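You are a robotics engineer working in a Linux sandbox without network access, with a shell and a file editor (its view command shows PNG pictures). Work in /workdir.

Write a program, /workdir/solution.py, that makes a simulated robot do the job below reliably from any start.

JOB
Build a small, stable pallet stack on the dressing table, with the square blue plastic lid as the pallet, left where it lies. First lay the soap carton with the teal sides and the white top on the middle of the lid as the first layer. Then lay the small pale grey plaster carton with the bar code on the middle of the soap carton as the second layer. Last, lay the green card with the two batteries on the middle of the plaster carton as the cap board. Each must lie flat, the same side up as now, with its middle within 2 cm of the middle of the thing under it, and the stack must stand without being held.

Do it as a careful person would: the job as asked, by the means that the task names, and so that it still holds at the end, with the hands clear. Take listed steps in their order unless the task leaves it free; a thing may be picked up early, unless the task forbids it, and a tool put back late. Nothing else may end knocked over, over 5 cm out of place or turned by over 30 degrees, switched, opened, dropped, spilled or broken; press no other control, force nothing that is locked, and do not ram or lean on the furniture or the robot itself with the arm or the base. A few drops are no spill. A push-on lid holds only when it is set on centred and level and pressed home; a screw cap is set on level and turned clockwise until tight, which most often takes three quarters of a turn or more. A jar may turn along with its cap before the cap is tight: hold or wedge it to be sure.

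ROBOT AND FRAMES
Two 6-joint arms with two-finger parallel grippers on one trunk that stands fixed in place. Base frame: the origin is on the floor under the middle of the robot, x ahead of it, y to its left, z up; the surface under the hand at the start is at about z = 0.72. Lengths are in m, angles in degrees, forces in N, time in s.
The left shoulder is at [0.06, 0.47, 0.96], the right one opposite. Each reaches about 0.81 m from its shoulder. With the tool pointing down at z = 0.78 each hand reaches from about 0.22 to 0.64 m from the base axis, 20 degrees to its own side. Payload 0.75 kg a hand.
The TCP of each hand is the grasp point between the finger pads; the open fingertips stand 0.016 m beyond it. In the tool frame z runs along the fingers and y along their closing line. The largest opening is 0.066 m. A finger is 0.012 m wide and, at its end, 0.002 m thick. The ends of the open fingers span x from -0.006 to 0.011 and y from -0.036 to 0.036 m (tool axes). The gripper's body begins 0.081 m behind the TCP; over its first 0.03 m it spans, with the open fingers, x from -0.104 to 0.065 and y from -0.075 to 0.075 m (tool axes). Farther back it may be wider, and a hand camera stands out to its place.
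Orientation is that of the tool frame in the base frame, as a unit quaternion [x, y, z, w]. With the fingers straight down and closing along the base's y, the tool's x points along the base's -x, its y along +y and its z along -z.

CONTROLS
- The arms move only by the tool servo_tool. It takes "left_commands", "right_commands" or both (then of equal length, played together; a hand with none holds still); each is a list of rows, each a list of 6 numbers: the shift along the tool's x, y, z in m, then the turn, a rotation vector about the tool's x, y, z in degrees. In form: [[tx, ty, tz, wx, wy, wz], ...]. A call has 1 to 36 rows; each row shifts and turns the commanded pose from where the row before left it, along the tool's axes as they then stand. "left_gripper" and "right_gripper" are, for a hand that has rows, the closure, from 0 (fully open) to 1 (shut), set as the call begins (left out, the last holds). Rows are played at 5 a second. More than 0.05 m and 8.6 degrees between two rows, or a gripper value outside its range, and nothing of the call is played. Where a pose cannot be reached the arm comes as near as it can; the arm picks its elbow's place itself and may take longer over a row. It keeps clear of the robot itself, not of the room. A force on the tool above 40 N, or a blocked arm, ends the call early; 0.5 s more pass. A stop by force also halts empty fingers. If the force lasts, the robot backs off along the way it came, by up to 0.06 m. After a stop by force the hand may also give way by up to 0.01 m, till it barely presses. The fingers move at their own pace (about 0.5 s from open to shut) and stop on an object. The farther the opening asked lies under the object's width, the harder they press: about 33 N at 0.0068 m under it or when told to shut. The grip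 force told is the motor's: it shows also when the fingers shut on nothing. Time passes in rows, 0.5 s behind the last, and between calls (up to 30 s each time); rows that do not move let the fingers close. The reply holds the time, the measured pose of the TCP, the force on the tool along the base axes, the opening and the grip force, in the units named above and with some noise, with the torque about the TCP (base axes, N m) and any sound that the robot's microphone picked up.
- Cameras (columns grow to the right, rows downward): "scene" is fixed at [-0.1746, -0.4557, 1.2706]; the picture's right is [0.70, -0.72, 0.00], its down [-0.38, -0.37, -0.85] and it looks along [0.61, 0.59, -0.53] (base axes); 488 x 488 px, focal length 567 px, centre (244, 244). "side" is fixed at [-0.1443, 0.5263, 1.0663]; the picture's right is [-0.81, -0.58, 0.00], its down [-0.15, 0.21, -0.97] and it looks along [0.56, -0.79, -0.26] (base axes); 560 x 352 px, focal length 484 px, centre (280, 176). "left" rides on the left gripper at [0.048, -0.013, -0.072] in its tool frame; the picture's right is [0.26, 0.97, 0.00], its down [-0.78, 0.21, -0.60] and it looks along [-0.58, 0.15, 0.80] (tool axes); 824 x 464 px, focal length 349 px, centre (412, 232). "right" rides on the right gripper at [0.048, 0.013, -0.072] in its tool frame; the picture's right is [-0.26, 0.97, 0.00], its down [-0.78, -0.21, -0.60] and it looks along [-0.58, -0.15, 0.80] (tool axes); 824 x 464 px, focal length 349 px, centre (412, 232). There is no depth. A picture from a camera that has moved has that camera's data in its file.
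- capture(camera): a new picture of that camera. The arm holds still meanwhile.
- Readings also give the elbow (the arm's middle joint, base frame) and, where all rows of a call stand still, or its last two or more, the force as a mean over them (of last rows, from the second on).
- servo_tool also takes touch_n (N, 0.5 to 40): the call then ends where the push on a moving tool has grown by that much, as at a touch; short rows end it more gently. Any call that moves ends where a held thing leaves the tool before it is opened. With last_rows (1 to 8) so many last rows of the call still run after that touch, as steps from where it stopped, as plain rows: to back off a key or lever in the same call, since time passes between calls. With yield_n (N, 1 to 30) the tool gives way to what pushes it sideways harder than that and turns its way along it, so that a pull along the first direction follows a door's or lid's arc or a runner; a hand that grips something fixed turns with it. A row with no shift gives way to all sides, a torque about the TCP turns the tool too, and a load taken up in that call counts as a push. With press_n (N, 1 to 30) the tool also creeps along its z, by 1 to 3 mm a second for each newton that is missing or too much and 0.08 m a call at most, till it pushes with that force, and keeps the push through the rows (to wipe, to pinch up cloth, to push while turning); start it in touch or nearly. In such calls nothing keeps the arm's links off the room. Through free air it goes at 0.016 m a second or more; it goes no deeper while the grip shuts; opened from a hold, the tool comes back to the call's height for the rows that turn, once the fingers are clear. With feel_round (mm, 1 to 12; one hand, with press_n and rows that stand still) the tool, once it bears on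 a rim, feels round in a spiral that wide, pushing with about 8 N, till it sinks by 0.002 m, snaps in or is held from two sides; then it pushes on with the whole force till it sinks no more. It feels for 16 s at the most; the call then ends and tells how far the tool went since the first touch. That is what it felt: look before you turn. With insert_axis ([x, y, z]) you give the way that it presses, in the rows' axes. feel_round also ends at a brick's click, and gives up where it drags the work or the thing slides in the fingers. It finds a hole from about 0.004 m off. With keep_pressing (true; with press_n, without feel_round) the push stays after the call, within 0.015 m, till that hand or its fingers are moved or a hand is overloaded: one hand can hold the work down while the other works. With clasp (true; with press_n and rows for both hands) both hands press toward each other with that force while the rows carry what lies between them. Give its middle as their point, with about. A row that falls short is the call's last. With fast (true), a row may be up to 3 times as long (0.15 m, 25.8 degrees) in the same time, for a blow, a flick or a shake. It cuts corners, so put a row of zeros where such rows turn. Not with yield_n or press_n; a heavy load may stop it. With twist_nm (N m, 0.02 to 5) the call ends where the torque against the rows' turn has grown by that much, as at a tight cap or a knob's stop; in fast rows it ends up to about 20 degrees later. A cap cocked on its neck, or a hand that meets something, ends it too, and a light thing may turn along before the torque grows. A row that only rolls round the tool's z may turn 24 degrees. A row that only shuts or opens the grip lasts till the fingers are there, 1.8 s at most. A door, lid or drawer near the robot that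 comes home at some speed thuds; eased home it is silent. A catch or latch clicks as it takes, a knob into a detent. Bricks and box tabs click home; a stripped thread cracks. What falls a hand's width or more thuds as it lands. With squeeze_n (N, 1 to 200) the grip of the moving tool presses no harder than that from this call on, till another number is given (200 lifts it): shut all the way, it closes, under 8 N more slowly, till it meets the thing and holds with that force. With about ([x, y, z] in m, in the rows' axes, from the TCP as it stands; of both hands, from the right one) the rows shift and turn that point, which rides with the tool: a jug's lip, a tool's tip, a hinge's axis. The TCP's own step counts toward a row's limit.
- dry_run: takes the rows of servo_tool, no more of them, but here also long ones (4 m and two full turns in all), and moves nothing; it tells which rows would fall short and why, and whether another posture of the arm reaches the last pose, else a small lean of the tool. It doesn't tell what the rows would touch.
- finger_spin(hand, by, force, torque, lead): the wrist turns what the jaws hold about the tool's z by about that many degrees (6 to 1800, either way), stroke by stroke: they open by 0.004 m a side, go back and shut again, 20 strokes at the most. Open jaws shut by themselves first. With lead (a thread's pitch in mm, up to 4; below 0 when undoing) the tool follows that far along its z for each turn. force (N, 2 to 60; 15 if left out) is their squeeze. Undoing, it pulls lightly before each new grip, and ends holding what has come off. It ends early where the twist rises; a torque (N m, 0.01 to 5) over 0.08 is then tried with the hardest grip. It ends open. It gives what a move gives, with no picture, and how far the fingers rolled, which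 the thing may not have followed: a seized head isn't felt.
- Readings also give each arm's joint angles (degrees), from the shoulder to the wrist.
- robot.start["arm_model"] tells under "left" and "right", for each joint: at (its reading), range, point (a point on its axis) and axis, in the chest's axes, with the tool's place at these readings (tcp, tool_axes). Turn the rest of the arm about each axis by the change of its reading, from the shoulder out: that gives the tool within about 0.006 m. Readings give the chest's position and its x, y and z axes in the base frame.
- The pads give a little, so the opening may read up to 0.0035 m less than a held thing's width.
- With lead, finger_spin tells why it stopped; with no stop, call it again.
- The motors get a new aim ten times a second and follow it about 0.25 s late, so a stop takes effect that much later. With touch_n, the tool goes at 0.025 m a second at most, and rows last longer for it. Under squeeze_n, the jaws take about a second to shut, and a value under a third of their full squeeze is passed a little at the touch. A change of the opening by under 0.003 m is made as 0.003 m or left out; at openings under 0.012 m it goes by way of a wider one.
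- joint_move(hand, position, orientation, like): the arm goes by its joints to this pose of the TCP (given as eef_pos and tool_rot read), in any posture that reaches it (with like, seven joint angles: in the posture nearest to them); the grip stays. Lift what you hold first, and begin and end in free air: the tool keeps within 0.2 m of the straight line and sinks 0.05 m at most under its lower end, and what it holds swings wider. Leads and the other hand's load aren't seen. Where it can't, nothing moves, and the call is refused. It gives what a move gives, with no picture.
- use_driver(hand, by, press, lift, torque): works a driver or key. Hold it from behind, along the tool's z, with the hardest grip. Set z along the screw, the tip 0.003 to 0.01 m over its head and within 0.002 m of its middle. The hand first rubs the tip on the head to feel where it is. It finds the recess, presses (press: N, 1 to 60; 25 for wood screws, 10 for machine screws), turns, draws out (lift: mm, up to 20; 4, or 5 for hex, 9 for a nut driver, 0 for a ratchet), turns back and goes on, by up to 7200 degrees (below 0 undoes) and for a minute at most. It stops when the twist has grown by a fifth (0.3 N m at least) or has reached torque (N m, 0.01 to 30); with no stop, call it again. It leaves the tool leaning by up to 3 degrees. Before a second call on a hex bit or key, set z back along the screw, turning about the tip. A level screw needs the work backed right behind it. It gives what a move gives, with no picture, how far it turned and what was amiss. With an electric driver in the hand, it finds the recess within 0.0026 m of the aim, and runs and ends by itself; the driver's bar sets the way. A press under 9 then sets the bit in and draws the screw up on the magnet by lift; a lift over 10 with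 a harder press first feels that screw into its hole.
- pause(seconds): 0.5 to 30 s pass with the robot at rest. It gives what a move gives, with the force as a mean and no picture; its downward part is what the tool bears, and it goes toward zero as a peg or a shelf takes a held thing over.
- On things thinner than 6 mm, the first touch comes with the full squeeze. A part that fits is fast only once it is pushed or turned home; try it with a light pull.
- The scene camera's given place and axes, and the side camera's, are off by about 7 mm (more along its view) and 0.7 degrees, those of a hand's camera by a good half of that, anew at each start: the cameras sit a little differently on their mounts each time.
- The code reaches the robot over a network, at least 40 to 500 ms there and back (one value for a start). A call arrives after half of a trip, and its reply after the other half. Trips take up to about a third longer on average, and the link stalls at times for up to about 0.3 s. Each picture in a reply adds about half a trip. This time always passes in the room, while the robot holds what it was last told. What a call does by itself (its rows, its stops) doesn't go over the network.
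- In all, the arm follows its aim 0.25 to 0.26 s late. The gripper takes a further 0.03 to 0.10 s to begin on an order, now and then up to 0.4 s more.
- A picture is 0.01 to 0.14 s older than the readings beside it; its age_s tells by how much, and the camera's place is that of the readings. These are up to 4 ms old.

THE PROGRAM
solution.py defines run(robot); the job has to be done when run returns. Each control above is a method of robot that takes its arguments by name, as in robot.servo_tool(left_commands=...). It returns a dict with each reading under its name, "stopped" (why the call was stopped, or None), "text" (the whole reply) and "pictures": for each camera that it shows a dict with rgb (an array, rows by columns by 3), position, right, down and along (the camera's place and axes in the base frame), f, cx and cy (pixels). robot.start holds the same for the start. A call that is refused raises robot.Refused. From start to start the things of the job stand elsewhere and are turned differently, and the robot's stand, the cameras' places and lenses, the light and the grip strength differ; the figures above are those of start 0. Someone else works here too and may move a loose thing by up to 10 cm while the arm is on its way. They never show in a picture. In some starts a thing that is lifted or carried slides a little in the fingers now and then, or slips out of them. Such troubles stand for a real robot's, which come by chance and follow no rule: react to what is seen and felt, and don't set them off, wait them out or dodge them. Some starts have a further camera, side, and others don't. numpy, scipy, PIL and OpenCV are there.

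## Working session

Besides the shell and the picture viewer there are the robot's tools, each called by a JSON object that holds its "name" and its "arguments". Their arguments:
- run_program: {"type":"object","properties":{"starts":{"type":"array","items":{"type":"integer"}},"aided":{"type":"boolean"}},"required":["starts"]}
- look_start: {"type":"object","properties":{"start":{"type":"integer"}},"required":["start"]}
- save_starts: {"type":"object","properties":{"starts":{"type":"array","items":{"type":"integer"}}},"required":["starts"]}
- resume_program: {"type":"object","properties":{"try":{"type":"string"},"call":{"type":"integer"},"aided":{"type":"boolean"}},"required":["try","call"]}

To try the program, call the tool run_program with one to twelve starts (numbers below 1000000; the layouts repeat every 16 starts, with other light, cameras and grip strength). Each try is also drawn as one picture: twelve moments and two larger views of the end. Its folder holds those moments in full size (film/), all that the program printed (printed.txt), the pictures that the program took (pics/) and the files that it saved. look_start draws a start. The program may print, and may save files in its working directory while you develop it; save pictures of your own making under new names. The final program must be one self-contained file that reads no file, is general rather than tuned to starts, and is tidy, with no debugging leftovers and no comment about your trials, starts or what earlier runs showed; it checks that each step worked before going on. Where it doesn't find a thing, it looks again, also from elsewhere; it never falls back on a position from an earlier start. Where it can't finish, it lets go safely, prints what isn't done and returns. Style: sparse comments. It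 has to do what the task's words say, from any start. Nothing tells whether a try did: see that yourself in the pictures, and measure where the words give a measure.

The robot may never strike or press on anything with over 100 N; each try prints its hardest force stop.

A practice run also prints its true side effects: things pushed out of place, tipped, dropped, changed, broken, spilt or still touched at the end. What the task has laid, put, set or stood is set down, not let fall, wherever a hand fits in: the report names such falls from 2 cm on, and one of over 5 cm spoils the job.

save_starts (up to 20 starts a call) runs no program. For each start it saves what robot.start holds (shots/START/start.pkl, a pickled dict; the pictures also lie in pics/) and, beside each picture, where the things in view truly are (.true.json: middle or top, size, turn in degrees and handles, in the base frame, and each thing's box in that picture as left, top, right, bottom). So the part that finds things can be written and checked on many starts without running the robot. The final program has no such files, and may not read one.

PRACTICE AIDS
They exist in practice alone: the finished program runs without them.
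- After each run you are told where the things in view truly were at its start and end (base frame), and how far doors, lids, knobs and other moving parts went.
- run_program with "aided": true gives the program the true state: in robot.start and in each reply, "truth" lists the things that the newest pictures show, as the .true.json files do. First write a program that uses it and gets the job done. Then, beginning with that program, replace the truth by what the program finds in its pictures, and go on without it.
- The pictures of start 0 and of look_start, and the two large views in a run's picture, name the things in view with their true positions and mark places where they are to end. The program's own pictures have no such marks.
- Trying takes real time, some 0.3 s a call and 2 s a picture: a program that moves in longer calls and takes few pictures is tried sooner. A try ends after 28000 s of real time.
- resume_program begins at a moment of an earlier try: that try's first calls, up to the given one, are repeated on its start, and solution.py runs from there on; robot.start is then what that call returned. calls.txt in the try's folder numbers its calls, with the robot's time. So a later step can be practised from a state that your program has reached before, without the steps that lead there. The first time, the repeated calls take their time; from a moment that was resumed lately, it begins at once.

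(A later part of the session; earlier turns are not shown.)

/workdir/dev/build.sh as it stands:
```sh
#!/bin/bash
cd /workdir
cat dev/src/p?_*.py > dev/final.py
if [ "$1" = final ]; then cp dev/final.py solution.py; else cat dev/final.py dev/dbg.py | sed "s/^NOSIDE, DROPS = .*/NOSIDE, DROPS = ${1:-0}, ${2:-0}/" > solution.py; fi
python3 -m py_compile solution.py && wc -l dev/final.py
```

{"name": "run_program", "arguments": {"starts": [1008,1009,1010,1011,1012,1013,1014,1015,1016,1017,1018,1019], "aided": false}}

```text
start 1008: the program ran to its end; ended at 276 s after 140 calls; force stops 0; side effects: none; picture: runs/021_start1008/film.png
truly, at the start (base frame, m): soap box middle [0.361, 0.122, 0.737], turned -90.0 degrees; food box lid middle [0.444, -0.152, 0.724], turned -86.0 degrees; plaster box middle [0.5, -0.03, 0.729], turned 104.0 degrees; battery pack middle [0.321, -0.213, 0.728], turned 0.0 degrees; toner cap middle [0.588, -0.166, 0.844], turned -40.0 degrees; toner bottle middle [0.588, -0.166, 0.79], turned -40.0 degrees; powder brush middle [0.573, 0.083, 0.732], turned -32.0 degrees; eye cream jar lid middle [0.606, -0.213, 0.762], turned -90.0 degrees; coral lip tint cap middle [0.6, -0.087, 0.804], turned -78.0 degrees; baby oil cap middle [0.674, -0.217, 0.837], turned -82.0 degrees; sun cream tube middle [0.612, -0.131, 0.779], turned 105.0 degrees; violet perfume cap middle [0.64, -0.163, 0.788], turned -40.0 degrees; eye cream jar middle [0.606, -0.213, 0.745], turned -90.0 degrees; powder compact lid middle [0.614, -0.287, 0.739], turned to -0.0 degrees (shut 0.0, open 110.0); powder compact middle [0.614, -0.287, 0.729], turned -90.0 degrees; coral lip tint middle [0.6, -0.087, 0.758], turned -78.0 degrees
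truly, at the end (base frame, m): soap box middle [0.447, -0.142, 0.746], turned -41.0 degrees; food box lid middle [0.445, -0.151, 0.724], turned -86.0 degrees; plaster box middle [0.444, -0.142, 0.773], turned 94.0 degrees; battery pack middle [0.441, -0.152, 0.79], turned 94.0 degrees; lip tint middle [0.333, -0.629, 0.757], turned -65.0 degrees; television power button middle [0.531, -0.53, 0.759], slid to -0.0 (shut 0.0, open 0.002); toner cap middle [0.588, -0.166, 0.844], turned -40.0 degrees; cotton pad box middle [0.493, -0.599, 0.775], turned -90.0 degrees; hair oil bottle middle [0.31, -0.679, 0.758], turned -50.0 degrees; toner bottle middle [0.588, -0.166, 0.79], turned -40.0 degrees; cloudy pouch middle [0.6, -0.425, 0.726]; eye cream jar lid middle [0.606, -0.213, 0.762], turned -90.0 degrees; powder compact lid middle [0.614, -0.287, 0.739], turned to -0.0 degrees (shut 0.0, open 110.0); powder compact middle [0.614, -0.287, 0.729], turned -90.0 degrees; eye cream jar middle [0.606, -0.213, 0.745], turned -90.0 degrees; face wash tube middle [0.312, -0.72, 0.782], turned 140.0 degrees
truly, parts that move: powder compact lid turns from 0 (shut) to 110 (open) degrees: -0 at the start, -0 to -0 on the way, -0 at the end; top chest drawer slides from 0 (shut) to 328 (open) mm: 0 at the start, 0 to 0 on the way, 0 at the end; television power button slides from 0 (shut) to 2 (open) mm: -0 at the start, -0 to -0 on the way, -0 at the end
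Setback: the soap slipped out.
Setback: the card slipped out.
Done: the soap, the plaster and the card are stacked on the lid.

start 1009: the program ran to its end; ended at 200 s after 98 calls; force stops 0; side effects: none; picture: runs/021_start1009/film.png
truly, at the start (base frame, m): soap box middle [0.409, 0.123, 0.737], turned -90.0 degrees; food box lid middle [0.387, -0.037, 0.724], turned -104.0 degrees; plaster box middle [0.537, 0.081, 0.729], turned 25.0 degrees; battery pack middle [0.411, -0.294, 0.728], turned 0.0 degrees; powder brush middle [0.623, 0.083, 0.732], turned -32.0 degrees; toner cap middle [0.638, -0.166, 0.844], turned -40.0 degrees; hair brush middle [0.685, 0.08, 0.732], turned -86.0 degrees; coral lip tint cap middle [0.65, -0.087, 0.804], turned -78.0 degrees; top chest drawer middle [0.512, 0.139, 0.588], slid to 0.0 (shut 0.0, open 0.328); hair dryer middle [0.758, 0.343, 0.754], turned 90.0 degrees; toner bottle middle [0.638, -0.166, 0.79], turned -40.0 degrees; sun cream tube middle [0.662, -0.131, 0.779], turned 105.0 degrees; coral lip tint middle [0.65, -0.087, 0.758], turned -78.0 degrees; hair dryer switch middle [0.776, 0.29, 0.769], slid to -0.0 (shut 0.0, open 0.014); eye cream jar lid middle [0.656, -0.213, 0.762], turned -90.0 degrees; violet perfume cap middle [0.69, -0.163, 0.788], turned -40.0 degrees
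truly, at the end (base frame, m): soap box middle [0.389, -0.032, 0.746], turned -59.0 degrees; food box lid middle [0.387, -0.037, 0.724], turned -104.0 degrees; plaster box middle [0.388, -0.029, 0.773], turned -60.0 degrees; battery pack middle [0.392, -0.036, 0.79], turned 119.0 degrees; lip tint middle [0.383, -0.629, 0.757], turned -65.0 degrees; television power button middle [0.581, -0.53, 0.759], slid to -0.0 (shut 0.0, open 0.002); cotton pad box middle [0.542, -0.599, 0.775], turned -90.0 degrees; toner cap middle [0.638, -0.166, 0.844], turned -40.0 degrees; plastic basket middle [0.41, -0.717, 0.774], turned -103.0 degrees; cloudy pouch middle [0.65, -0.425, 0.726]; toner bottle middle [0.638, -0.166, 0.79], turned -40.0 degrees; eye cream jar lid middle [0.656, -0.213, 0.762], turned -90.0 degrees; powder compact lid middle [0.664, -0.287, 0.739], turned to -0.0 degrees (shut 0.0, open 110.0); powder compact middle [0.664, -0.287, 0.729], turned -90.0 degrees
truly, parts that move: top chest drawer slides from 0 (shut) to 328 (open) mm: 0 at the start, 0 to 0 on the way, 0 at the end; hair dryer switch slides from 0 (shut) to 14 (open) mm: -0 at the start, -0 to -0 on the way, -0 at the end; television power button slides from 0 (shut) to 2 (open) mm: -0 at the start, -0 to -0 on the way, -0 at the end; middle chest drawer slides from 0 (shut) to 328 (open) mm: 0 at the start, 0 to 0 on the way, 0 at the end; powder compact lid turns from 0 (shut) to 110 (open) degrees: -0 at the start, -0 to -0 on the way, -0 at the end
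Setback: the soap is not where it was.
Done: the soap, the plaster and the card are stacked on the lid.

start 1010: the program ran to its end; ended at 262 s after 144 calls; force stops 0; side effects: none; picture: runs/021_start1010/film.png
truly, at the start (base frame, m): soap box middle [0.433, 0.11, 0.737], turned -90.0 degrees; food box lid middle [0.327, -0.167, 0.724], turned 74.0 degrees; plaster box middle [0.433, -0.019, 0.729], turned -83.0 degrees; battery pack middle [0.484, -0.315, 0.728], turned 0.0 degrees; toner cap middle [0.588, -0.216, 0.844], turned -40.0 degrees; powder brush middle [0.573, 0.033, 0.732], turned -32.0 degrees; coral lip tint cap middle [0.6, -0.137, 0.804], turned -78.0 degrees; toner bottle middle [0.588, -0.216, 0.79], turned -40.0 degrees; hair brush middle [0.635, 0.03, 0.732], turned -86.0 degrees; sun cream tube middle [0.612, -0.181, 0.779], turned 105.0 degrees; eye cream jar lid middle [0.606, -0.263, 0.762], turned -90.0 degrees; violet perfume cap middle [0.64, -0.213, 0.788], turned -40.0 degrees; coral lip tint middle [0.6, -0.137, 0.758], turned -78.0 degrees; serum cap middle [0.657, -0.143, 0.81], turned -160.0 degrees; baby oil cap middle [0.674, -0.267, 0.837], turned -82.0 degrees; hair dryer middle [0.708, 0.293, 0.754], turned 90.0 degrees
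truly, at the end (base frame, m): soap box middle [0.321, -0.168, 0.745], turned -61.0 degrees; food box lid middle [0.328, -0.164, 0.724], turned 74.0 degrees; plaster box middle [0.326, -0.168, 0.771], turned -61.0 degrees; battery pack middle [0.328, -0.173, 0.789], turned 118.0 degrees; toner cap middle [0.588, -0.216, 0.844], turned -40.0 degrees; toner bottle middle [0.588, -0.216, 0.79], turned -40.0 degrees; eye cream jar lid middle [0.606, -0.263, 0.762], turned -90.0 degrees; television power button middle [0.531, -0.58, 0.759], slid to -0.0 (shut 0.0, open 0.002); powder compact lid middle [0.613, -0.337, 0.739], turned to -0.0 degrees (shut 0.0, open 110.0); eye cream jar middle [0.606, -0.263, 0.745], turned -90.0 degrees; powder compact middle [0.614, -0.337, 0.729], turned -90.0 degrees; cotton pad box middle [0.492, -0.649, 0.775], turned -90.0 degrees; cloudy pouch middle [0.6, -0.475, 0.726]; baby oil cap middle [0.674, -0.267, 0.837], turned -82.0 degrees; coral lip tint cap middle [0.6, -0.137, 0.804], turned -78.0 degrees; sun cream tube middle [0.612, -0.181, 0.779], turned 105.0 degrees
truly, parts that move: television power button slides from 0 (shut) to 2 (open) mm: -0 at the start, -0 to -0 on the way, -0 at the end; powder compact lid turns from 0 (shut) to 110 (open) degrees: -0 at the start, -0 to -0 on the way, -0 at the end; hair dryer switch slides from 0 (shut) to 14 (open) mm: -0 at the start, -0 to -0 on the way, -0 at the end
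Setback: the plaster slipped out.
Setback: the card slipped out.
Done: the soap, the plaster and the card are stacked on the lid.

start 1011: the program ran to its end; ended at 311 s after 149 calls; force stops 0; side effects: none; picture: runs/021_start1011/film.png
truly, at the start (base frame, m): soap box middle [0.308, 0.164, 0.737], turned -90.0 degrees; food box lid middle [0.415, -0.173, 0.724], turned 53.0 degrees; plaster box middle [0.463, 0.052, 0.729], turned 150.0 degrees; battery pack middle [0.347, -0.344, 0.728], turned 0.0 degrees; toner cap middle [0.588, -0.166, 0.844], turned -40.0 degrees; toner bottle middle [0.588, -0.166, 0.79], turned -40.0 degrees; coral lip tint cap middle [0.6, -0.087, 0.804], turned -78.0 degrees; sun cream tube middle [0.612, -0.131, 0.779], turned 105.0 degrees; powder brush middle [0.573, 0.083, 0.732], turned -32.0 degrees; eye cream jar lid middle [0.606, -0.213, 0.762], turned -90.0 degrees; violet perfume cap middle [0.64, -0.163, 0.788], turned -40.0 degrees; baby oil cap middle [0.674, -0.217, 0.837], turned -82.0 degrees; coral lip tint middle [0.6, -0.087, 0.758], turned -78.0 degrees; serum cap middle [0.657, -0.093, 0.81], turned -160.0 degrees; eye cream jar middle [0.606, -0.213, 0.745], turned -90.0 degrees; sun cream tube cap middle [0.612, -0.131, 0.733], turned 105.0 degrees
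truly, at the end (base frame, m): soap box middle [0.415, -0.173, 0.746], turned -83.0 degrees; food box lid middle [0.416, -0.173, 0.724], turned 53.0 degrees; plaster box middle [0.418, -0.173, 0.773], turned 97.0 degrees; battery pack middle [0.419, -0.179, 0.79], turned 96.0 degrees; television power button middle [0.531, -0.53, 0.759], slid to -0.0 (shut 0.0, open 0.002); cotton pad box middle [0.492, -0.599, 0.775], turned -90.0 degrees; toner cap middle [0.588, -0.166, 0.844], turned -40.0 degrees; cloudy pouch middle [0.6, -0.425, 0.726]; toner bottle middle [0.588, -0.166, 0.79], turned -40.0 degrees; eye cream jar lid middle [0.606, -0.213, 0.762], turned -90.0 degrees; powder compact lid middle [0.614, -0.287, 0.739], turned to -0.0 degrees (shut 0.0, open 110.0); powder compact middle [0.614, -0.287, 0.729], turned -90.0 degrees; eye cream jar middle [0.606, -0.213, 0.745], turned -90.0 degrees; emery board middle [0.632, -0.339, 0.725], turned 0.0 degrees; plastic basket middle [0.36, -0.717, 0.774], turned -103.0 degrees; baby oil cap middle [0.674, -0.217, 0.837], turned -82.0 degrees
truly, parts that move: television power button slides from 0 (shut) to 2 (open) mm: -0 at the start, -0 to -0 on the way, -0 at the end; top chest drawer slides from 0 (shut) to 328 (open) mm: 0 at the start, 0 to 0 on the way, 0 at the end; powder compact lid turns from 0 (shut) to 110 (open) degrees: -0 at the start, -0 to -0 on the way, -0 at the end; middle chest drawer slides from 0 (shut) to 328 (open) mm: 0 at the start, 0 to 0 on the way, 0 at the end
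Done: the soap, the plaster and the card are stacked on the lid.

start 1012: the program ran to its end; ended at 246 s after 121 calls; force stops 1, the hardest at 40 N; side effects: none; picture: runs/021_start1012/film.png
truly, at the start (base frame, m): soap box middle [0.327, 0.247, 0.737], turned -90.0 degrees; food box lid middle [0.376, -0.063, 0.724], turned -90.0 degrees; plaster box middle [0.464, 0.052, 0.729], turned -50.0 degrees; battery pack middle [0.446, -0.158, 0.728], turned 0.0 degrees; toner cap middle [0.588, -0.116, 0.844], turned -40.0 degrees; toner bottle middle [0.588, -0.116, 0.79], turned -40.0 degrees; coral lip tint cap middle [0.6, -0.037, 0.804], turned -78.0 degrees; eye cream jar lid middle [0.606, -0.163, 0.762], turned -90.0 degrees; sun cream tube middle [0.612, -0.081, 0.779], turned 105.0 degrees; violet perfume cap middle [0.64, -0.113, 0.788], turned -40.0 degrees; baby oil cap middle [0.674, -0.167, 0.837], turned -82.0 degrees; coral lip tint middle [0.6, -0.037, 0.758], turned -78.0 degrees; eye cream jar middle [0.606, -0.163, 0.745], turned -90.0 degrees; serum cap middle [0.657, -0.043, 0.81], turned -160.0 degrees; sun cream tube cap middle [0.612, -0.081, 0.733], turned 105.0 degrees; violet perfume middle [0.64, -0.113, 0.759], turned -40.0 degrees
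truly, at the end (base frame, m): soap box middle [0.382, -0.063, 0.746], turned -45.0 degrees; food box lid middle [0.376, -0.063, 0.724], turned -90.0 degrees; plaster box middle [0.385, -0.067, 0.773], turned -60.0 degrees; battery pack middle [0.379, -0.06, 0.79], turned -44.0 degrees; lip tint cap middle [0.333, -0.579, 0.803], turned -65.0 degrees; cotton pad box middle [0.493, -0.549, 0.775], turned -90.0 degrees; television power button middle [0.531, -0.48, 0.759], slid to -0.0 (shut 0.0, open 0.002); plastic basket middle [0.36, -0.667, 0.774], turned -103.0 degrees; cloudy pouch middle [0.6, -0.375, 0.726]; toner cap middle [0.588, -0.116, 0.844], turned -40.0 degrees; face mask box middle [0.381, -0.679, 0.74], turned -103.0 degrees; powder compact lid middle [0.614, -0.237, 0.739], turned to -0.0 degrees (shut 0.0, open 110.0); powder compact middle [0.614, -0.237, 0.729], turned -90.0 degrees; eye cream jar lid middle [0.606, -0.163, 0.762], turned -90.0 degrees; emery board middle [0.632, -0.289, 0.725], turned 0.0 degrees; toner bottle middle [0.588, -0.116, 0.79], turned -40.0 degrees
truly, parts that move: powder compact lid turns from 0 (shut) to 110 (open) degrees: -0 at the start, -0 to -0 on the way, -0 at the end; channel down button slides from 0 (shut) to 2 (open) mm: -0 at the start, -0 to -0 on the way, -0 at the end; face mist bottle button slides from 0 (shut) to 5 (open) mm: -0 at the start, -0 to -0 on the way, -0 at the end; television power button slides from 0 (shut) to 2 (open) mm: -0 at the start, -0 to -0 on the way, -0 at the end
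Setback: the soap has moved.
Setback: the soap slipped out.
Setback: the hand did not get there.
Done: the soap, the plaster and the card are stacked on the lid.

start 1013: the program ran to its end; ended at 254 s after 128 calls; force stops 0; side effects: none; picture: runs/021_start1013/film.png
truly, at the start (base frame, m): soap box middle [0.302, 0.117, 0.737], turned -90.0 degrees; food box lid middle [0.333, -0.126, 0.724], turned -145.0 degrees; plaster box middle [0.441, 0.047, 0.729], turned 95.0 degrees; battery pack middle [0.381, -0.271, 0.728], turned 0.0 degrees; toner cap middle [0.588, -0.216, 0.844], turned -40.0 degrees; toner bottle middle [0.588, -0.216, 0.79], turned -40.0 degrees; eye cream jar lid middle [0.606, -0.263, 0.762], turned -90.0 degrees; baby oil cap middle [0.674, -0.267, 0.837], turned -82.0 degrees; violet perfume cap middle [0.64, -0.213, 0.788], turned -40.0 degrees; sun cream tube middle [0.612, -0.181, 0.779], turned 105.0 degrees; coral lip tint cap middle [0.6, -0.137, 0.804], turned -78.0 degrees; eye cream jar middle [0.606, -0.263, 0.745], turned -90.0 degrees; powder compact lid middle [0.614, -0.337, 0.739], turned to -0.0 degrees (shut 0.0, open 110.0); baby oil bottle middle [0.674, -0.267, 0.785], turned -82.0 degrees; powder compact middle [0.614, -0.337, 0.729], turned -90.0 degrees; violet perfume middle [0.64, -0.213, 0.759], turned -40.0 degrees
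truly, at the end (base frame, m): soap box middle [0.332, -0.124, 0.746], turned 170.0 degrees; food box lid middle [0.334, -0.125, 0.724], turned -145.0 degrees; plaster box middle [0.334, -0.121, 0.773], turned -10.0 degrees; battery pack middle [0.333, -0.118, 0.79], turned -10.0 degrees; toner cap middle [0.588, -0.216, 0.844], turned -40.0 degrees; lip tint cap middle [0.333, -0.679, 0.803], turned -65.0 degrees; toner bottle middle [0.588, -0.216, 0.79], turned -40.0 degrees; television power button middle [0.531, -0.58, 0.759], slid to -0.0 (shut 0.0, open 0.002); lip tint middle [0.333, -0.679, 0.757], turned -65.0 degrees; eye cream jar lid middle [0.606, -0.263, 0.762], turned -90.0 degrees; powder compact lid middle [0.614, -0.337, 0.739], turned to -0.0 degrees (shut 0.0, open 110.0); cotton pad box middle [0.493, -0.649, 0.775], turned -90.0 degrees; eye cream jar middle [0.606, -0.263, 0.745], turned -90.0 degrees; powder compact middle [0.614, -0.337, 0.729], turned -90.0 degrees; cloudy pouch middle [0.6, -0.475, 0.726]; baby oil cap middle [0.674, -0.267, 0.837], turned -82.0 degrees
truly, parts that move: powder compact lid turns from 0 (shut) to 110 (open) degrees: -0 at the start, -0 to -0 on the way, -0 at the end; television power button slides from 0 (shut) to 2 (open) mm: -0 at the start, -0 to -0 on the way, -0 at the end; top chest drawer slides from 0 (shut) to 328 (open) mm: 0 at the start, 0 to 0 on the way, 0 at the end; middle chest drawer slides from 0 (shut) to 328 (open) mm: 0 at the start, 0 to 0 on the way, 0 at the end
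Setback: the soap has moved.
Done: the soap, the plaster and the card are stacked on the lid.

start 1014: the program ran to its end; ended at 347 s after 200 calls; force stops 0; side effects: none; picture: runs/021_start1014/film.png
truly, at the start (base frame, m): soap box middle [0.425, 0.165, 0.737], turned -90.0 degrees; food box lid middle [0.396, -0.133, 0.724], turned -125.0 degrees; plaster box middle [0.505, 0.06, 0.729], turned 69.0 degrees; battery pack middle [0.374, -0.272, 0.728], turned 0.0 degrees; powder brush middle [0.573, 0.083, 0.732], turned -32.0 degrees; toner cap middle [0.588, -0.166, 0.844], turned -40.0 degrees; hair brush middle [0.635, 0.08, 0.732], turned -86.0 degrees; coral lip tint cap middle [0.6, -0.087, 0.804], turned -78.0 degrees; toner bottle middle [0.588, -0.166, 0.79], turned -40.0 degrees; coral lip tint middle [0.6, -0.087, 0.758], turned -78.0 degrees; top chest drawer middle [0.462, 0.139, 0.588], slid to 0.0 (shut 0.0, open 0.328); sun cream tube middle [0.612, -0.131, 0.779], turned 105.0 degrees; hair dryer middle [0.708, 0.343, 0.754], turned 90.0 degrees; serum cap middle [0.657, -0.093, 0.81], turned -160.0 degrees; eye cream jar lid middle [0.606, -0.213, 0.762], turned -90.0 degrees; violet perfume cap middle [0.64, -0.163, 0.788], turned -40.0 degrees
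truly, at the end (base frame, m): soap box middle [0.394, -0.13, 0.746], turned -170.0 degrees; food box lid middle [0.396, -0.133, 0.724], turned -125.0 degrees; plaster box middle [0.396, -0.128, 0.773], turned 10.0 degrees; battery pack middle [0.387, -0.13, 0.79], turned 8.0 degrees; television power button middle [0.531, -0.53, 0.759], slid to -0.0 (shut 0.0, open 0.002); cotton pad box middle [0.493, -0.599, 0.775], turned -90.0 degrees; toner cap middle [0.588, -0.166, 0.844], turned -40.0 degrees; cloudy pouch middle [0.6, -0.425, 0.726]; powder compact lid middle [0.614, -0.287, 0.739], turned to -0.0 degrees (shut 0.0, open 110.0); eye cream jar lid middle [0.606, -0.213, 0.762], turned -90.0 degrees; toner bottle middle [0.588, -0.166, 0.79], turned -40.0 degrees; powder compact middle [0.614, -0.287, 0.729], turned -90.0 degrees; eye cream jar middle [0.606, -0.213, 0.745], turned -90.0 degrees; emery board middle [0.632, -0.339, 0.725], turned 0.0 degrees; plastic basket middle [0.36, -0.717, 0.774], turned -103.0 degrees; baby oil cap middle [0.674, -0.217, 0.837], turned -82.0 degrees
truly, parts that move: top chest drawer slides from 0 (shut) to 328 (open) mm: 0 at the start, 0 to 0 on the way, 0 at the end; powder compact lid turns from 0 (shut) to 110 (open) degrees: -0 at the start, -0 to -0 on the way, -0 at the end; hair dryer switch slides from 0 (shut) to 14 (open) mm: -0 at the start, -0 to -0 on the way, -0 at the end; middle chest drawer slides from 0 (shut) to 328 (open) mm: 0 at the start, 0 to 0 on the way, 0 at the end; television power button slides from 0 (shut) to 2 (open) mm: -0 at the start, -0 to -0 on the way, -0 at the end
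Setback: the hand did not get there.
Setback: the card is not where it was.
Setback: the card slipped out.
Setback: the card slipped out.
Done: the soap, the plaster and the card are stacked on the lid.

start 1015: the program ran to its end; ended at 272 s after 141 calls; force stops 0; side effects: none; picture: runs/021_start1015/film.png
truly, at the start (base frame, m): soap box middle [0.398, 0.148, 0.737], turned -90.0 degrees; food box lid middle [0.389, -0.137, 0.724], turned -19.0 degrees; plaster box middle [0.43, 0.014, 0.729], turned -46.0 degrees; battery pack middle [0.458, -0.263, 0.728], turned 0.0 degrees; toner cap middle [0.588, -0.166, 0.844], turned -40.0 degrees; toner bottle middle [0.588, -0.166, 0.79], turned -40.0 degrees; eye cream jar lid middle [0.606, -0.213, 0.762], turned -90.0 degrees; baby oil cap middle [0.674, -0.217, 0.837], turned -82.0 degrees; coral lip tint cap middle [0.6, -0.087, 0.804], turned -78.0 degrees; powder brush middle [0.573, 0.083, 0.732], turned -32.0 degrees; sun cream tube middle [0.612, -0.131, 0.779], turned 105.0 degrees; violet perfume cap middle [0.64, -0.163, 0.788], turned -40.0 degrees; eye cream jar middle [0.606, -0.213, 0.745], turned -90.0 degrees; powder compact lid middle [0.614, -0.287, 0.739], turned to -0.0 degrees (shut 0.0, open 110.0); serum cap middle [0.657, -0.093, 0.81], turned -160.0 degrees; powder compact middle [0.614, -0.287, 0.729], turned -90.0 degrees
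truly, at the end (base frame, m): soap box middle [0.393, -0.136, 0.746], turned -65.0 degrees; food box lid middle [0.389, -0.137, 0.724], turned -19.0 degrees; plaster box middle [0.396, -0.133, 0.773], turned -64.0 degrees; battery pack middle [0.398, -0.137, 0.79], turned 115.0 degrees; lip tint middle [0.333, -0.629, 0.757], turned -65.0 degrees; television power button middle [0.531, -0.53, 0.759], slid to -0.0 (shut 0.0, open 0.002); cotton pad box middle [0.493, -0.599, 0.775], turned -90.0 degrees; toner cap middle [0.588, -0.166, 0.844], turned -40.0 degrees; cloudy pouch middle [0.6, -0.425, 0.726]; toner bottle middle [0.588, -0.166, 0.79], turned -40.0 degrees; eye cream jar lid middle [0.606, -0.213, 0.762], turned -90.0 degrees; powder compact lid middle [0.614, -0.287, 0.739], turned to -0.0 degrees (shut 0.0, open 110.0); powder compact middle [0.614, -0.287, 0.729], turned -90.0 degrees; eye cream jar middle [0.606, -0.213, 0.745], turned -90.0 degrees; emery board middle [0.632, -0.339, 0.725], turned 0.0 degrees; baby oil cap middle [0.674, -0.217, 0.837], turned -82.0 degrees
truly, parts that move: powder compact lid turns from 0 (shut) to 110 (open) degrees: -0 at the start, -0 to -0 on the way, -0 at the end; television power button slides from 0 (shut) to 2 (open) mm: -0 at the start, -0 to -0 on the way, -0 at the end; top chest drawer slides from 0 (shut) to 328 (open) mm: 0 at the start, 0 to 0 on the way, 0 at the end; hair dryer switch slides from 0 (shut) to 14 (open) mm: -0 at the start, -0 to -0 on the way, -0 at the end; middle chest drawer slides from 0 (shut) to 328 (open) mm: 0 at the start, 0 to 0 on the way, 0 at the end
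Done: the soap, the plaster and the card are stacked on the lid.

start 1016: the program ran to its end; ended at 290 s after 140 calls; force stops 0; side effects: none; picture: runs/021_start1016/film.png
truly, at the start (base frame, m): soap box middle [0.407, 0.146, 0.737], turned -90.0 degrees; food box lid middle [0.458, -0.132, 0.724], turned -121.0 degrees; plaster box middle [0.47, 0.028, 0.729], turned 121.0 degrees; battery pack middle [0.388, -0.335, 0.728], turned 0.0 degrees; toner cap middle [0.588, -0.166, 0.844], turned -40.0 degrees; toner bottle middle [0.588, -0.166, 0.79], turned -40.0 degrees; eye cream jar lid middle [0.606, -0.213, 0.762], turned -90.0 degrees; baby oil cap middle [0.674, -0.217, 0.837], turned -82.0 degrees; coral lip tint cap middle [0.6, -0.087, 0.804], turned -78.0 degrees; violet perfume cap middle [0.64, -0.163, 0.788], turned -40.0 degrees; sun cream tube middle [0.612, -0.131, 0.779], turned 105.0 degrees; eye cream jar middle [0.606, -0.213, 0.745], turned -90.0 degrees; powder compact lid middle [0.614, -0.287, 0.739], turned to -0.0 degrees (shut 0.0, open 110.0); powder compact middle [0.614, -0.287, 0.729], turned -90.0 degrees; violet perfume middle [0.64, -0.163, 0.759], turned -40.0 degrees; baby oil bottle middle [0.674, -0.217, 0.785], turned -82.0 degrees
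truly, at the end (base frame, m): soap box middle [0.461, -0.133, 0.746], turned -76.0 degrees; food box lid middle [0.46, -0.13, 0.724], turned -121.0 degrees; plaster box middle [0.464, -0.136, 0.773], turned 105.0 degrees; battery pack middle [0.468, -0.144, 0.79], turned 105.0 degrees; lip tint cap middle [0.333, -0.629, 0.803], turned -65.0 degrees; lip tint middle [0.333, -0.629, 0.757], turned -65.0 degrees; television power button middle [0.531, -0.53, 0.759], slid to -0.0 (shut 0.0, open 0.002); cotton pad box middle [0.493, -0.599, 0.775], turned -90.0 degrees; toner cap middle [0.588, -0.166, 0.844], turned -40.0 degrees; cloudy pouch middle [0.6, -0.425, 0.726]; powder compact lid middle [0.614, -0.287, 0.739], turned to -0.0 degrees (shut 0.0, open 110.0); toner bottle middle [0.588, -0.166, 0.79], turned -40.0 degrees; eye cream jar lid middle [0.606, -0.213, 0.762], turned -90.0 degrees; powder compact middle [0.614, -0.287, 0.729], turned -90.0 degrees; eye cream jar middle [0.606, -0.213, 0.745], turned -90.0 degrees; emery board middle [0.632, -0.339, 0.725], turned 0.0 degrees
truly, parts that move: powder compact lid turns from 0 (shut) to 110 (open) degrees: -0 at the start, -0 to -0 on the way, -0 at the end; television power button slides from 0 (shut) to 2 (open) mm: -0 at the start, -0 to -0 on the way, -0 at the end; top chest drawer slides from 0 (shut) to 328 (open) mm: 0 at the start, 0 to 0 on the way, 0 at the end; hair dryer switch slides from 0 (shut) to 14 (open) mm: -0 at the start, -0 to -0 on the way, -0 at the end; middle chest drawer slides from 0 (shut) to 328 (open) mm: 0 at the start, 0 to 0 on the way, 0 at the end
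Setback: the soap slipped out.
Setback: the grasp is out of reach.
Done: the soap, the plaster and the card are stacked on the lid.

start 1017: the program ran to its end; ended at 299 s after 144 calls; force stops 0; side effects: none; picture: runs/021_start1017/film.png
truly, at the start (base frame, m): soap box middle [0.385, 0.179, 0.737], turned -90.0 degrees; food box lid middle [0.414, -0.099, 0.724], turned 30.0 degrees; plaster box middle [0.488, 0.068, 0.729], turned 140.0 degrees; battery pack middle [0.408, -0.252, 0.728], turned 0.0 degrees; toner cap middle [0.638, -0.116, 0.844], turned -40.0 degrees; toner bottle middle [0.638, -0.116, 0.79], turned -40.0 degrees; coral lip tint cap middle [0.65, -0.037, 0.804], turned -78.0 degrees; sun cream tube middle [0.662, -0.081, 0.779], turned 105.0 degrees; eye cream jar lid middle [0.656, -0.163, 0.762], turned -90.0 degrees; coral lip tint middle [0.65, -0.037, 0.758], turned -78.0 degrees; violet perfume cap middle [0.69, -0.113, 0.788], turned -40.0 degrees; eye cream jar middle [0.656, -0.163, 0.745], turned -90.0 degrees; serum cap middle [0.707, -0.043, 0.81], turned -160.0 degrees; powder brush middle [0.623, 0.133, 0.732], turned -32.0 degrees; sun cream tube cap middle [0.662, -0.081, 0.733], turned 105.0 degrees; baby oil cap middle [0.724, -0.167, 0.837], turned -82.0 degrees
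truly, at the end (base frame, m): soap box middle [0.412, -0.098, 0.746], turned -106.0 degrees; food box lid middle [0.415, -0.098, 0.724], turned 30.0 degrees; plaster box middle [0.412, -0.099, 0.773], turned 75.0 degrees; battery pack middle [0.408, -0.107, 0.79], turned 74.0 degrees; lip tint cap middle [0.383, -0.579, 0.803], turned -65.0 degrees; lip tint middle [0.383, -0.579, 0.757], turned -65.0 degrees; hair oil bottle middle [0.36, -0.629, 0.758], turned -50.0 degrees; cotton pad box middle [0.543, -0.549, 0.775], turned -90.0 degrees; face wash tube middle [0.362, -0.67, 0.782], turned 140.0 degrees; television power button middle [0.581, -0.48, 0.759], slid to -0.0 (shut 0.0, open 0.002); plastic basket middle [0.41, -0.667, 0.774], turned -103.0 degrees; face mask box middle [0.431, -0.679, 0.74], turned -103.0 degrees; body scrub tube middle [0.388, -0.73, 0.782], turned -171.0 degrees; face mist bottle button middle [0.43, -0.749, 0.848], slid to -0.0 (shut 0.0, open 0.005); face mist bottle cap middle [0.43, -0.749, 0.843], turned 30.0 degrees; cloudy pouch middle [0.65, -0.375, 0.726]
truly, parts that move: powder compact lid turns from 0 (shut) to 110 (open) degrees: -0 at the start, -0 to -0 on the way, -0 at the end; face mist bottle button slides from 0 (shut) to 5 (open) mm: -0 at the start, -0 to -0 on the way, -0 at the end; top chest drawer slides from 0 (shut) to 328 (open) mm: 0 at the start, 0 to 0 on the way, 0 at the end; television power button slides from 0 (shut) to 2 (open) mm: -0 at the start, -0 to -0 on the way, -0 at the end
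Done: the soap, the plaster and the card are stacked on the lid.

start 1018: the program ran to its end; ended at 210 s after 91 calls; force stops 0; side effects: none; picture: runs/021_start1018/film.png
truly, at the start (base frame, m): soap box middle [0.393, 0.167, 0.737], turned -90.0 degrees; food box lid middle [0.378, -0.05, 0.724], turned 115.0 degrees; plaster box middle [0.547, 0.131, 0.729], turned -20.0 degrees; battery pack middle [0.494, -0.205, 0.728], turned 0.0 degrees; toner cap middle [0.638, -0.166, 0.844], turned -40.0 degrees; coral lip tint cap middle [0.65, -0.087, 0.804], turned -78.0 degrees; toner bottle middle [0.638, -0.166, 0.79], turned -40.0 degrees; sun cream tube middle [0.662, -0.131, 0.779], turned 105.0 degrees; coral lip tint middle [0.65, -0.087, 0.758], turned -78.0 degrees; eye cream jar lid middle [0.656, -0.213, 0.762], turned -90.0 degrees; violet perfume cap middle [0.69, -0.163, 0.788], turned -40.0 degrees; serum cap middle [0.707, -0.093, 0.81], turned -160.0 degrees; sun cream tube cap middle [0.662, -0.131, 0.733], turned 105.0 degrees; eye cream jar middle [0.656, -0.213, 0.745], turned -90.0 degrees; baby oil cap middle [0.724, -0.217, 0.837], turned -82.0 degrees; powder brush middle [0.623, 0.083, 0.732], turned -32.0 degrees
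truly, at the end (base frame, m): soap box middle [0.379, -0.051, 0.746], turned -20.0 degrees; food box lid middle [0.378, -0.05, 0.724], turned 115.0 degrees; plaster box middle [0.378, -0.054, 0.773], turned -19.0 degrees; battery pack middle [0.371, -0.054, 0.79], turned -18.0 degrees; lip tint middle [0.383, -0.629, 0.757], turned -65.0 degrees; cotton pad box middle [0.542, -0.599, 0.775], turned -90.0 degrees; face wash tube middle [0.362, -0.72, 0.782], turned 140.0 degrees; toner cap middle [0.638, -0.166, 0.844], turned -40.0 degrees; plastic basket middle [0.41, -0.717, 0.774], turned -103.0 degrees; cloudy pouch middle [0.65, -0.425, 0.726]; day cream tube middle [0.356, -0.753, 0.78], turned 161.0 degrees; toner bottle middle [0.638, -0.166, 0.79], turned -40.0 degrees; eye cream jar lid middle [0.656, -0.213, 0.762], turned -90.0 degrees; powder compact lid middle [0.664, -0.287, 0.739], turned to -0.0 degrees (shut 0.0, open 110.0)
truly, parts that move: top chest drawer slides from 0 (shut) to 328 (open) mm: 0 at the start, 0 to 0 on the way, 0 at the end; powder compact lid turns from 0 (shut) to 110 (open) degrees: -0 at the start, -0 to -0 on the way, -0 at the end; hair dryer switch slides from 0 (shut) to 14 (open) mm: -0 at the start, -0 to -0 on the way, -0 at the end; channel down button slides from 0 (shut) to 2 (open) mm: -0 at the start, -0 to -0 on the way, -0 at the end; middle chest drawer slides from 0 (shut) to 328 (open) mm: 0 at the start, 0 to 0 on the way, 0 at the end; television power button slides from 0 (shut) to 2 (open) mm: -0 at the start, -0 to -0 on the way, -0 at the end
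Done: the soap, the plaster and the card are stacked on the lid.

start 1019: the program ran to its end; ended at 196 s after 100 calls; force stops 0; side effects: none; picture: runs/021_start1019/film.png
truly, at the start (base frame, m): soap box middle [0.392, 0.078, 0.737], turned -90.0 degrees; food box lid middle [0.367, -0.076, 0.724], turned 110.0 degrees; plaster box middle [0.472, 0.07, 0.729], turned -171.0 degrees; battery pack middle [0.423, -0.347, 0.728], turned 0.0 degrees; toner cap middle [0.588, -0.166, 0.844], turned -40.0 degrees; toner bottle middle [0.588, -0.166, 0.79], turned -40.0 degrees; eye cream jar lid middle [0.606, -0.213, 0.762], turned -90.0 degrees; baby oil cap middle [0.674, -0.217, 0.837], turned -82.0 degrees; coral lip tint cap middle [0.6, -0.087, 0.804], turned -78.0 degrees; violet perfume cap middle [0.64, -0.163, 0.788], turned -40.0 degrees; sun cream tube middle [0.612, -0.131, 0.779], turned 105.0 degrees; eye cream jar middle [0.606, -0.213, 0.745], turned -90.0 degrees; powder compact lid middle [0.614, -0.287, 0.739], turned to -0.0 degrees (shut 0.0, open 110.0); powder compact middle [0.614, -0.287, 0.729], turned -90.0 degrees; baby oil bottle middle [0.674, -0.217, 0.785], turned -82.0 degrees; violet perfume middle [0.64, -0.163, 0.759], turned -40.0 degrees
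truly, at the end (base frame, m): soap box middle [0.367, -0.076, 0.746], turned 154.0 degrees; food box lid middle [0.367, -0.076, 0.724], turned 110.0 degrees; plaster box middle [0.365, -0.076, 0.773], turned 154.0 degrees; battery pack middle [0.363, -0.072, 0.79], turned -26.0 degrees; lip tint cap middle [0.333, -0.629, 0.803], turned -65.0 degrees; television power button middle [0.531, -0.53, 0.759], slid to -0.0 (shut 0.0, open 0.002); toner cap middle [0.588, -0.166, 0.844], turned -40.0 degrees; cotton pad box middle [0.493, -0.599, 0.775], turned -90.0 degrees; toner bottle middle [0.588, -0.166, 0.79], turned -40.0 degrees; cloudy pouch middle [0.6, -0.425, 0.726]; eye cream jar lid middle [0.606, -0.213, 0.762], turned -90.0 degrees; powder compact lid middle [0.614, -0.287, 0.739], turned to -0.0 degrees (shut 0.0, open 110.0); powder compact middle [0.614, -0.287, 0.729], turned -90.0 degrees; eye cream jar middle [0.606, -0.213, 0.745], turned -90.0 degrees; face wash tube middle [0.312, -0.72, 0.782], turned 140.0 degrees; emery board middle [0.632, -0.339, 0.725], turned 0.0 degrees
truly, parts that move: powder compact lid turns from 0 (shut) to 110 (open) degrees: -0 at the start, -0 to -0 on the way, -0 at the end; top chest drawer slides from 0 (shut) to 328 (open) mm: 0 at the start, 0 to 0 on the way, 0 at the end; hair dryer switch slides from 0 (shut) to 14 (open) mm: -0 at the start, -0 to -0 on the way, -0 at the end; television power button slides from 0 (shut) to 2 (open) mm: -0 at the start, -0 to -0 on the way, -0 at the end
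Done: the soap, the plaster and the card are stacked on the lid.
```

```bash
cd /workdir; ls runs/021_start1012 runs/021_start1012/pics | head -70; cat runs/021_start1012/printed.txt; cut -c1-200 runs/021_start1012/calls.txt | head -70
```

```text
runs/021_start1012:
calls.txt
film
film.png
pics
printed.txt
solution.py

runs/021_start1012/pics:
000_left.json
000_left.png
000_right.json
000_right.png
000_scene.json
000_scene.png
000_side.json
000_side.png
007_left.json
007_left.png
009_left.json
009_left.png
017_left.json
017_left.png
020_left.json
020_left.png
022_left.json
022_left.png
030_left.json
030_left.png
032_left.json
032_left.png
035_left.json
035_left.png
038_left.json
038_left.png
041_left.json
041_left.png
046_left.json
046_left.png
053_left.json
053_left.png
054_scene.json
054_scene.png
062_left.json
062_left.png
068_left.json
068_left.png
070_left.json
070_left.png
073_left.json
073_left.png
075_left.json
075_left.png
078_left.json
078_left.png
081_left.json
081_left.png
087_left.json
087_left.png
089_left.json
089_left.png
094_left.json
094_left.png
095_scene.json
095_scene.png
101_left.json
101_left.png
107_left.json
107_left.png
115_right.json
Setback: the soap has moved.
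Setback: the soap slipped out.
Setback: the hand did not get there.
Done: the soap, the plaster and the card are stacked on the lid.
1 10.8 s servo_tool
2 13.3 s servo_tool
3 21.1 s servo_tool
4 22.7 s servo_tool
5 22.8 s capture
6 24.1 s servo_tool
7 24.2 s capture
8 32.7 s servo_tool
9 40.6 s servo_tool
10 48.4 s servo_tool
11 50.2 s servo_tool
12 50.3 s capture
13 53.4 s servo_tool
14 53.5 s capture
15 56.1 s servo_tool
16 56.3 s capture
17 58.5 s servo_tool
18 61.0 s servo_tool
19 62.9 s servo_tool
20 64.3 s servo_tool
21 65.2 s servo_tool
22 65.3 s capture
23 69.2 s servo_tool
24 69.3 s capture
25 72.3 s servo_tool
26 72.5 s capture
27 75.1 s servo_tool
28 75.2 s capture
29 77.6 s servo_tool
30 79.1 s servo_tool
31 79.2 s capture
32 87.7 s servo_tool
33 93.0 s servo_tool
34 93.1 s capture
35 98.9 s servo_tool
36 99.8 s servo_tool
37 100.6 s servo_tool
38 101.4 s servo_tool
39 102.2 s servo_tool
40 102.3 s capture
41 102.7 s capture
42 104.0 s servo_tool
43 105.0 s servo_tool
44 105.8 s servo_tool
45 107.0 s servo_tool
46 107.8 s servo_tool
47 108.7 s servo_tool
48 108.8 s capture
49 109.9 s servo_tool
50 110.9 s servo_tool
51 112.9 s servo_tool
52 116.2 s servo_tool
53 116.3 s capture
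54 122.1 s servo_tool
55 122.2 s capture
56 125.3 s servo_tool
57 125.4 s capture
58 126.8 s servo_tool
59 127.0 s capture
60 129.5 s servo_tool
61 131.0 s servo_tool
62 131.1 s capture
63 134.4 s servo_tool
64 134.6 s capture
65 139.3 s servo_tool
66 140.1 s servo_tool
67 141.3 s servo_tool
68 142.3 s servo_tool
69 142.4 s capture
70 147.6 s servo_tool
```

View /workdir/runs/021_start1012/film.png

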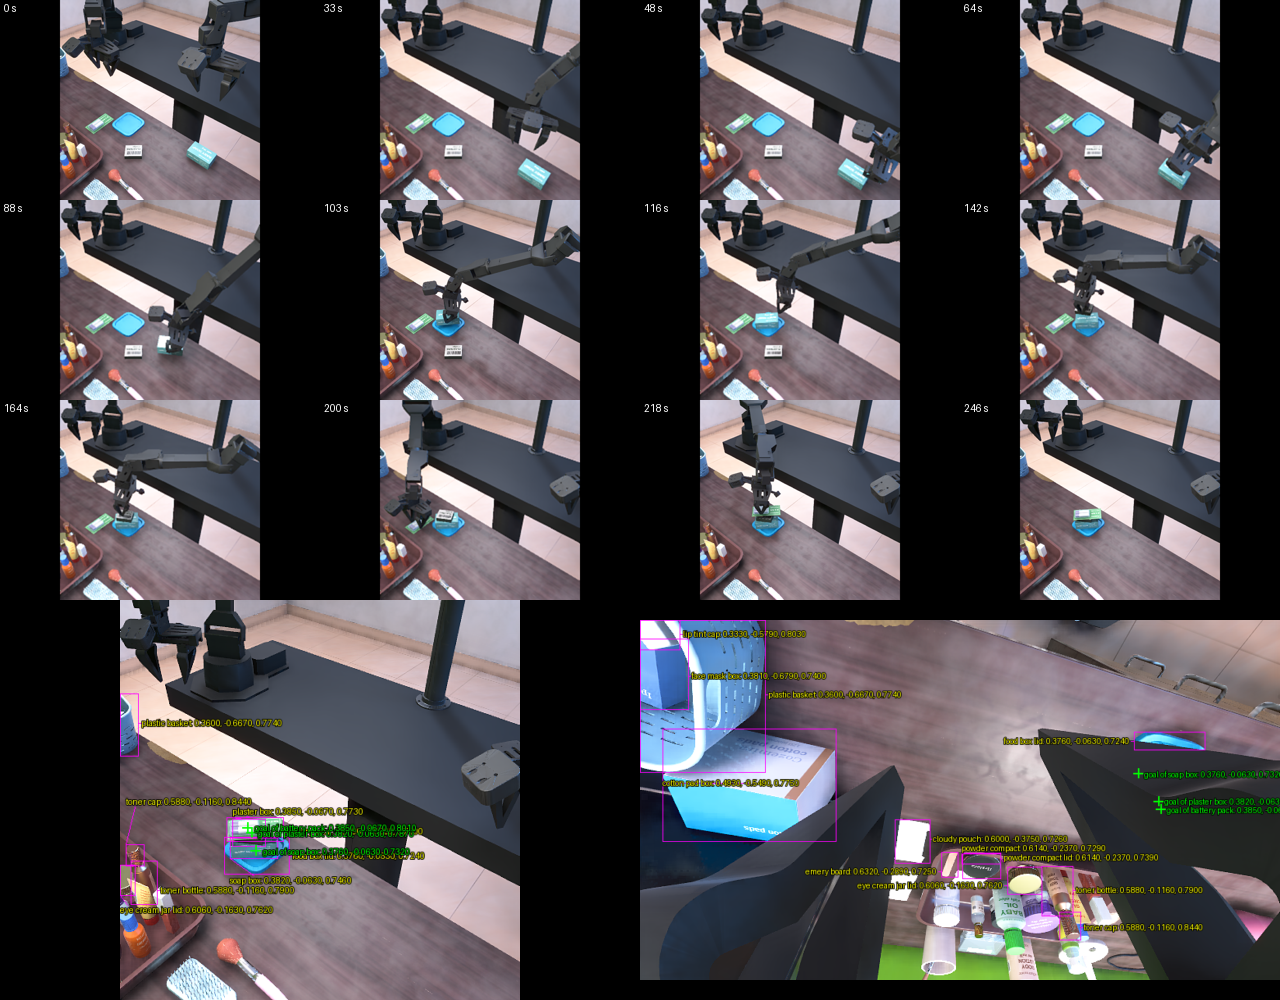

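```bash
cd /workdir; cp solution.py dev/solution_v1.py; dev/build.sh 0 0
```

```text
1340 dev/final.py
```

{"name": "run_program", "arguments": {"starts": [1012,1014], "aided": true}}

```text
start 1012: the program ran to its end; ended at 191 s after 102 calls; force stops 0; side effects: none; picture: runs/022_start1012/film.png
truly, at the start (base frame, m): soap box middle [0.327, 0.247, 0.737], turned -90.0 degrees; food box lid middle [0.376, -0.063, 0.724], turned -90.0 degrees; plaster box middle [0.464, 0.052, 0.729], turned -50.0 degrees; battery pack middle [0.446, -0.158, 0.728], turned 0.0 degrees; toner cap middle [0.588, -0.116, 0.844], turned -40.0 degrees; toner bottle middle [0.588, -0.116, 0.79], turned -40.0 degrees; coral lip tint cap middle [0.6, -0.037, 0.804], turned -78.0 degrees; eye cream jar lid middle [0.606, -0.163, 0.762], turned -90.0 degrees; sun cream tube middle [0.612, -0.081, 0.779], turned 105.0 degrees; violet perfume cap middle [0.64, -0.113, 0.788], turned -40.0 degrees; baby oil cap middle [0.674, -0.167, 0.837], turned -82.0 degrees; coral lip tint middle [0.6, -0.037, 0.758], turned -78.0 degrees; eye cream jar middle [0.606, -0.163, 0.745], turned -90.0 degrees; serum cap middle [0.657, -0.043, 0.81], turned -160.0 degrees; sun cream tube cap middle [0.612, -0.081, 0.733], turned 105.0 degrees; violet perfume middle [0.64, -0.113, 0.759], turned -40.0 degrees
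truly, at the end (base frame, m): soap box middle [0.376, -0.062, 0.746], turned 135.0 degrees; food box lid middle [0.377, -0.064, 0.724], turned -90.0 degrees; plaster box middle [0.375, -0.063, 0.773], turned -60.0 degrees; battery pack middle [0.372, -0.056, 0.79], turned -59.0 degrees; lip tint cap middle [0.333, -0.579, 0.803], turned -65.0 degrees; cotton pad box middle [0.493, -0.549, 0.775], turned -90.0 degrees; television power button middle [0.531, -0.48, 0.759], slid to -0.0 (shut 0.0, open 0.002); plastic basket middle [0.36, -0.667, 0.774], turned -103.0 degrees; cloudy pouch middle [0.6, -0.375, 0.726]; toner cap middle [0.588, -0.116, 0.844], turned -40.0 degrees; powder compact lid middle [0.614, -0.237, 0.739], turned to -0.0 degrees (shut 0.0, open 110.0); face mask box middle [0.381, -0.679, 0.74], turned -103.0 degrees; powder compact middle [0.614, -0.237, 0.729], turned -90.0 degrees; eye cream jar lid middle [0.606, -0.163, 0.762], turned -90.0 degrees; emery board middle [0.632, -0.289, 0.725], turned 0.0 degrees; toner bottle middle [0.588, -0.116, 0.79], turned -40.0 degrees
truly, parts that move: powder compact lid turns from 0 (shut) to 110 (open) degrees: -0 at the start, -0 to -0 on the way, -0 at the end; television power button slides from 0 (shut) to 2 (open) mm: -0 at the start, -0 to -0 on the way, -0 at the end
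Setback: the plaster is not where it was.
Done: the soap, the plaster and the card are stacked on the lid.
calls 102 real 262s

start 1014: the program ran to its end; ended at 281 s after 159 calls; force stops 0; side effects: none; picture: runs/022_start1014/film.png
truly, at the start (base frame, m): soap box middle [0.425, 0.165, 0.737], turned -90.0 degrees; food box lid middle [0.396, -0.133, 0.724], turned -125.0 degrees; plaster box middle [0.505, 0.06, 0.729], turned 69.0 degrees; battery pack middle [0.374, -0.272, 0.728], turned 0.0 degrees; powder brush middle [0.573, 0.083, 0.732], turned -32.0 degrees; toner cap middle [0.588, -0.166, 0.844], turned -40.0 degrees; hair brush middle [0.635, 0.08, 0.732], turned -86.0 degrees; coral lip tint cap middle [0.6, -0.087, 0.804], turned -78.0 degrees; toner bottle middle [0.588, -0.166, 0.79], turned -40.0 degrees; coral lip tint middle [0.6, -0.087, 0.758], turned -78.0 degrees; top chest drawer middle [0.462, 0.139, 0.588], slid to 0.0 (shut 0.0, open 0.328); sun cream tube middle [0.612, -0.131, 0.779], turned 105.0 degrees; hair dryer middle [0.708, 0.343, 0.754], turned 90.0 degrees; serum cap middle [0.657, -0.093, 0.81], turned -160.0 degrees; eye cream jar lid middle [0.606, -0.213, 0.762], turned -90.0 degrees; violet perfume cap middle [0.64, -0.163, 0.788], turned -40.0 degrees
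truly, at the end (base frame, m): soap box middle [0.395, -0.13, 0.746], turned -170.0 degrees; food box lid middle [0.397, -0.132, 0.724], turned -125.0 degrees; plaster box middle [0.394, -0.13, 0.773], turned 9.0 degrees; battery pack middle [0.391, -0.135, 0.79], turned 10.0 degrees; television power button middle [0.531, -0.53, 0.759], slid to -0.0 (shut 0.0, open 0.002); cotton pad box middle [0.493, -0.599, 0.775], turned -90.0 degrees; toner cap middle [0.588, -0.166, 0.844], turned -40.0 degrees; cloudy pouch middle [0.6, -0.425, 0.726]; toner bottle middle [0.588, -0.166, 0.79], turned -40.0 degrees; eye cream jar lid middle [0.606, -0.213, 0.762], turned -90.0 degrees; powder compact lid middle [0.614, -0.287, 0.739], turned to -0.0 degrees (shut 0.0, open 110.0); powder compact middle [0.614, -0.287, 0.729], turned -90.0 degrees; eye cream jar middle [0.606, -0.213, 0.745], turned -90.0 degrees; emery board middle [0.632, -0.339, 0.725], turned 0.0 degrees; baby oil cap middle [0.674, -0.217, 0.837], turned -82.0 degrees; plastic basket middle [0.36, -0.717, 0.774], turned -103.0 degrees
truly, parts that move: top chest drawer slides from 0 (shut) to 328 (open) mm: 0 at the start, 0 to 0 on the way, 0 at the end; powder compact lid turns from 0 (shut) to 110 (open) degrees: -0 at the start, -0 to -0 on the way, -0 at the end; hair dryer switch slides from 0 (shut) to 14 (open) mm: -0 at the start, -0 to -0 on the way, -0 at the end; middle chest drawer slides from 0 (shut) to 328 (open) mm: 0 at the start, 0 to 0 on the way, 0 at the end; television power button slides from 0 (shut) to 2 (open) mm: -0 at the start, -0 to -0 on the way, -0 at the end
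Setback: the place has moved.
Setback: the plaster is not where it was.
Done: the soap, the plaster and the card are stacked on the lid.
calls 159 real 382s
```

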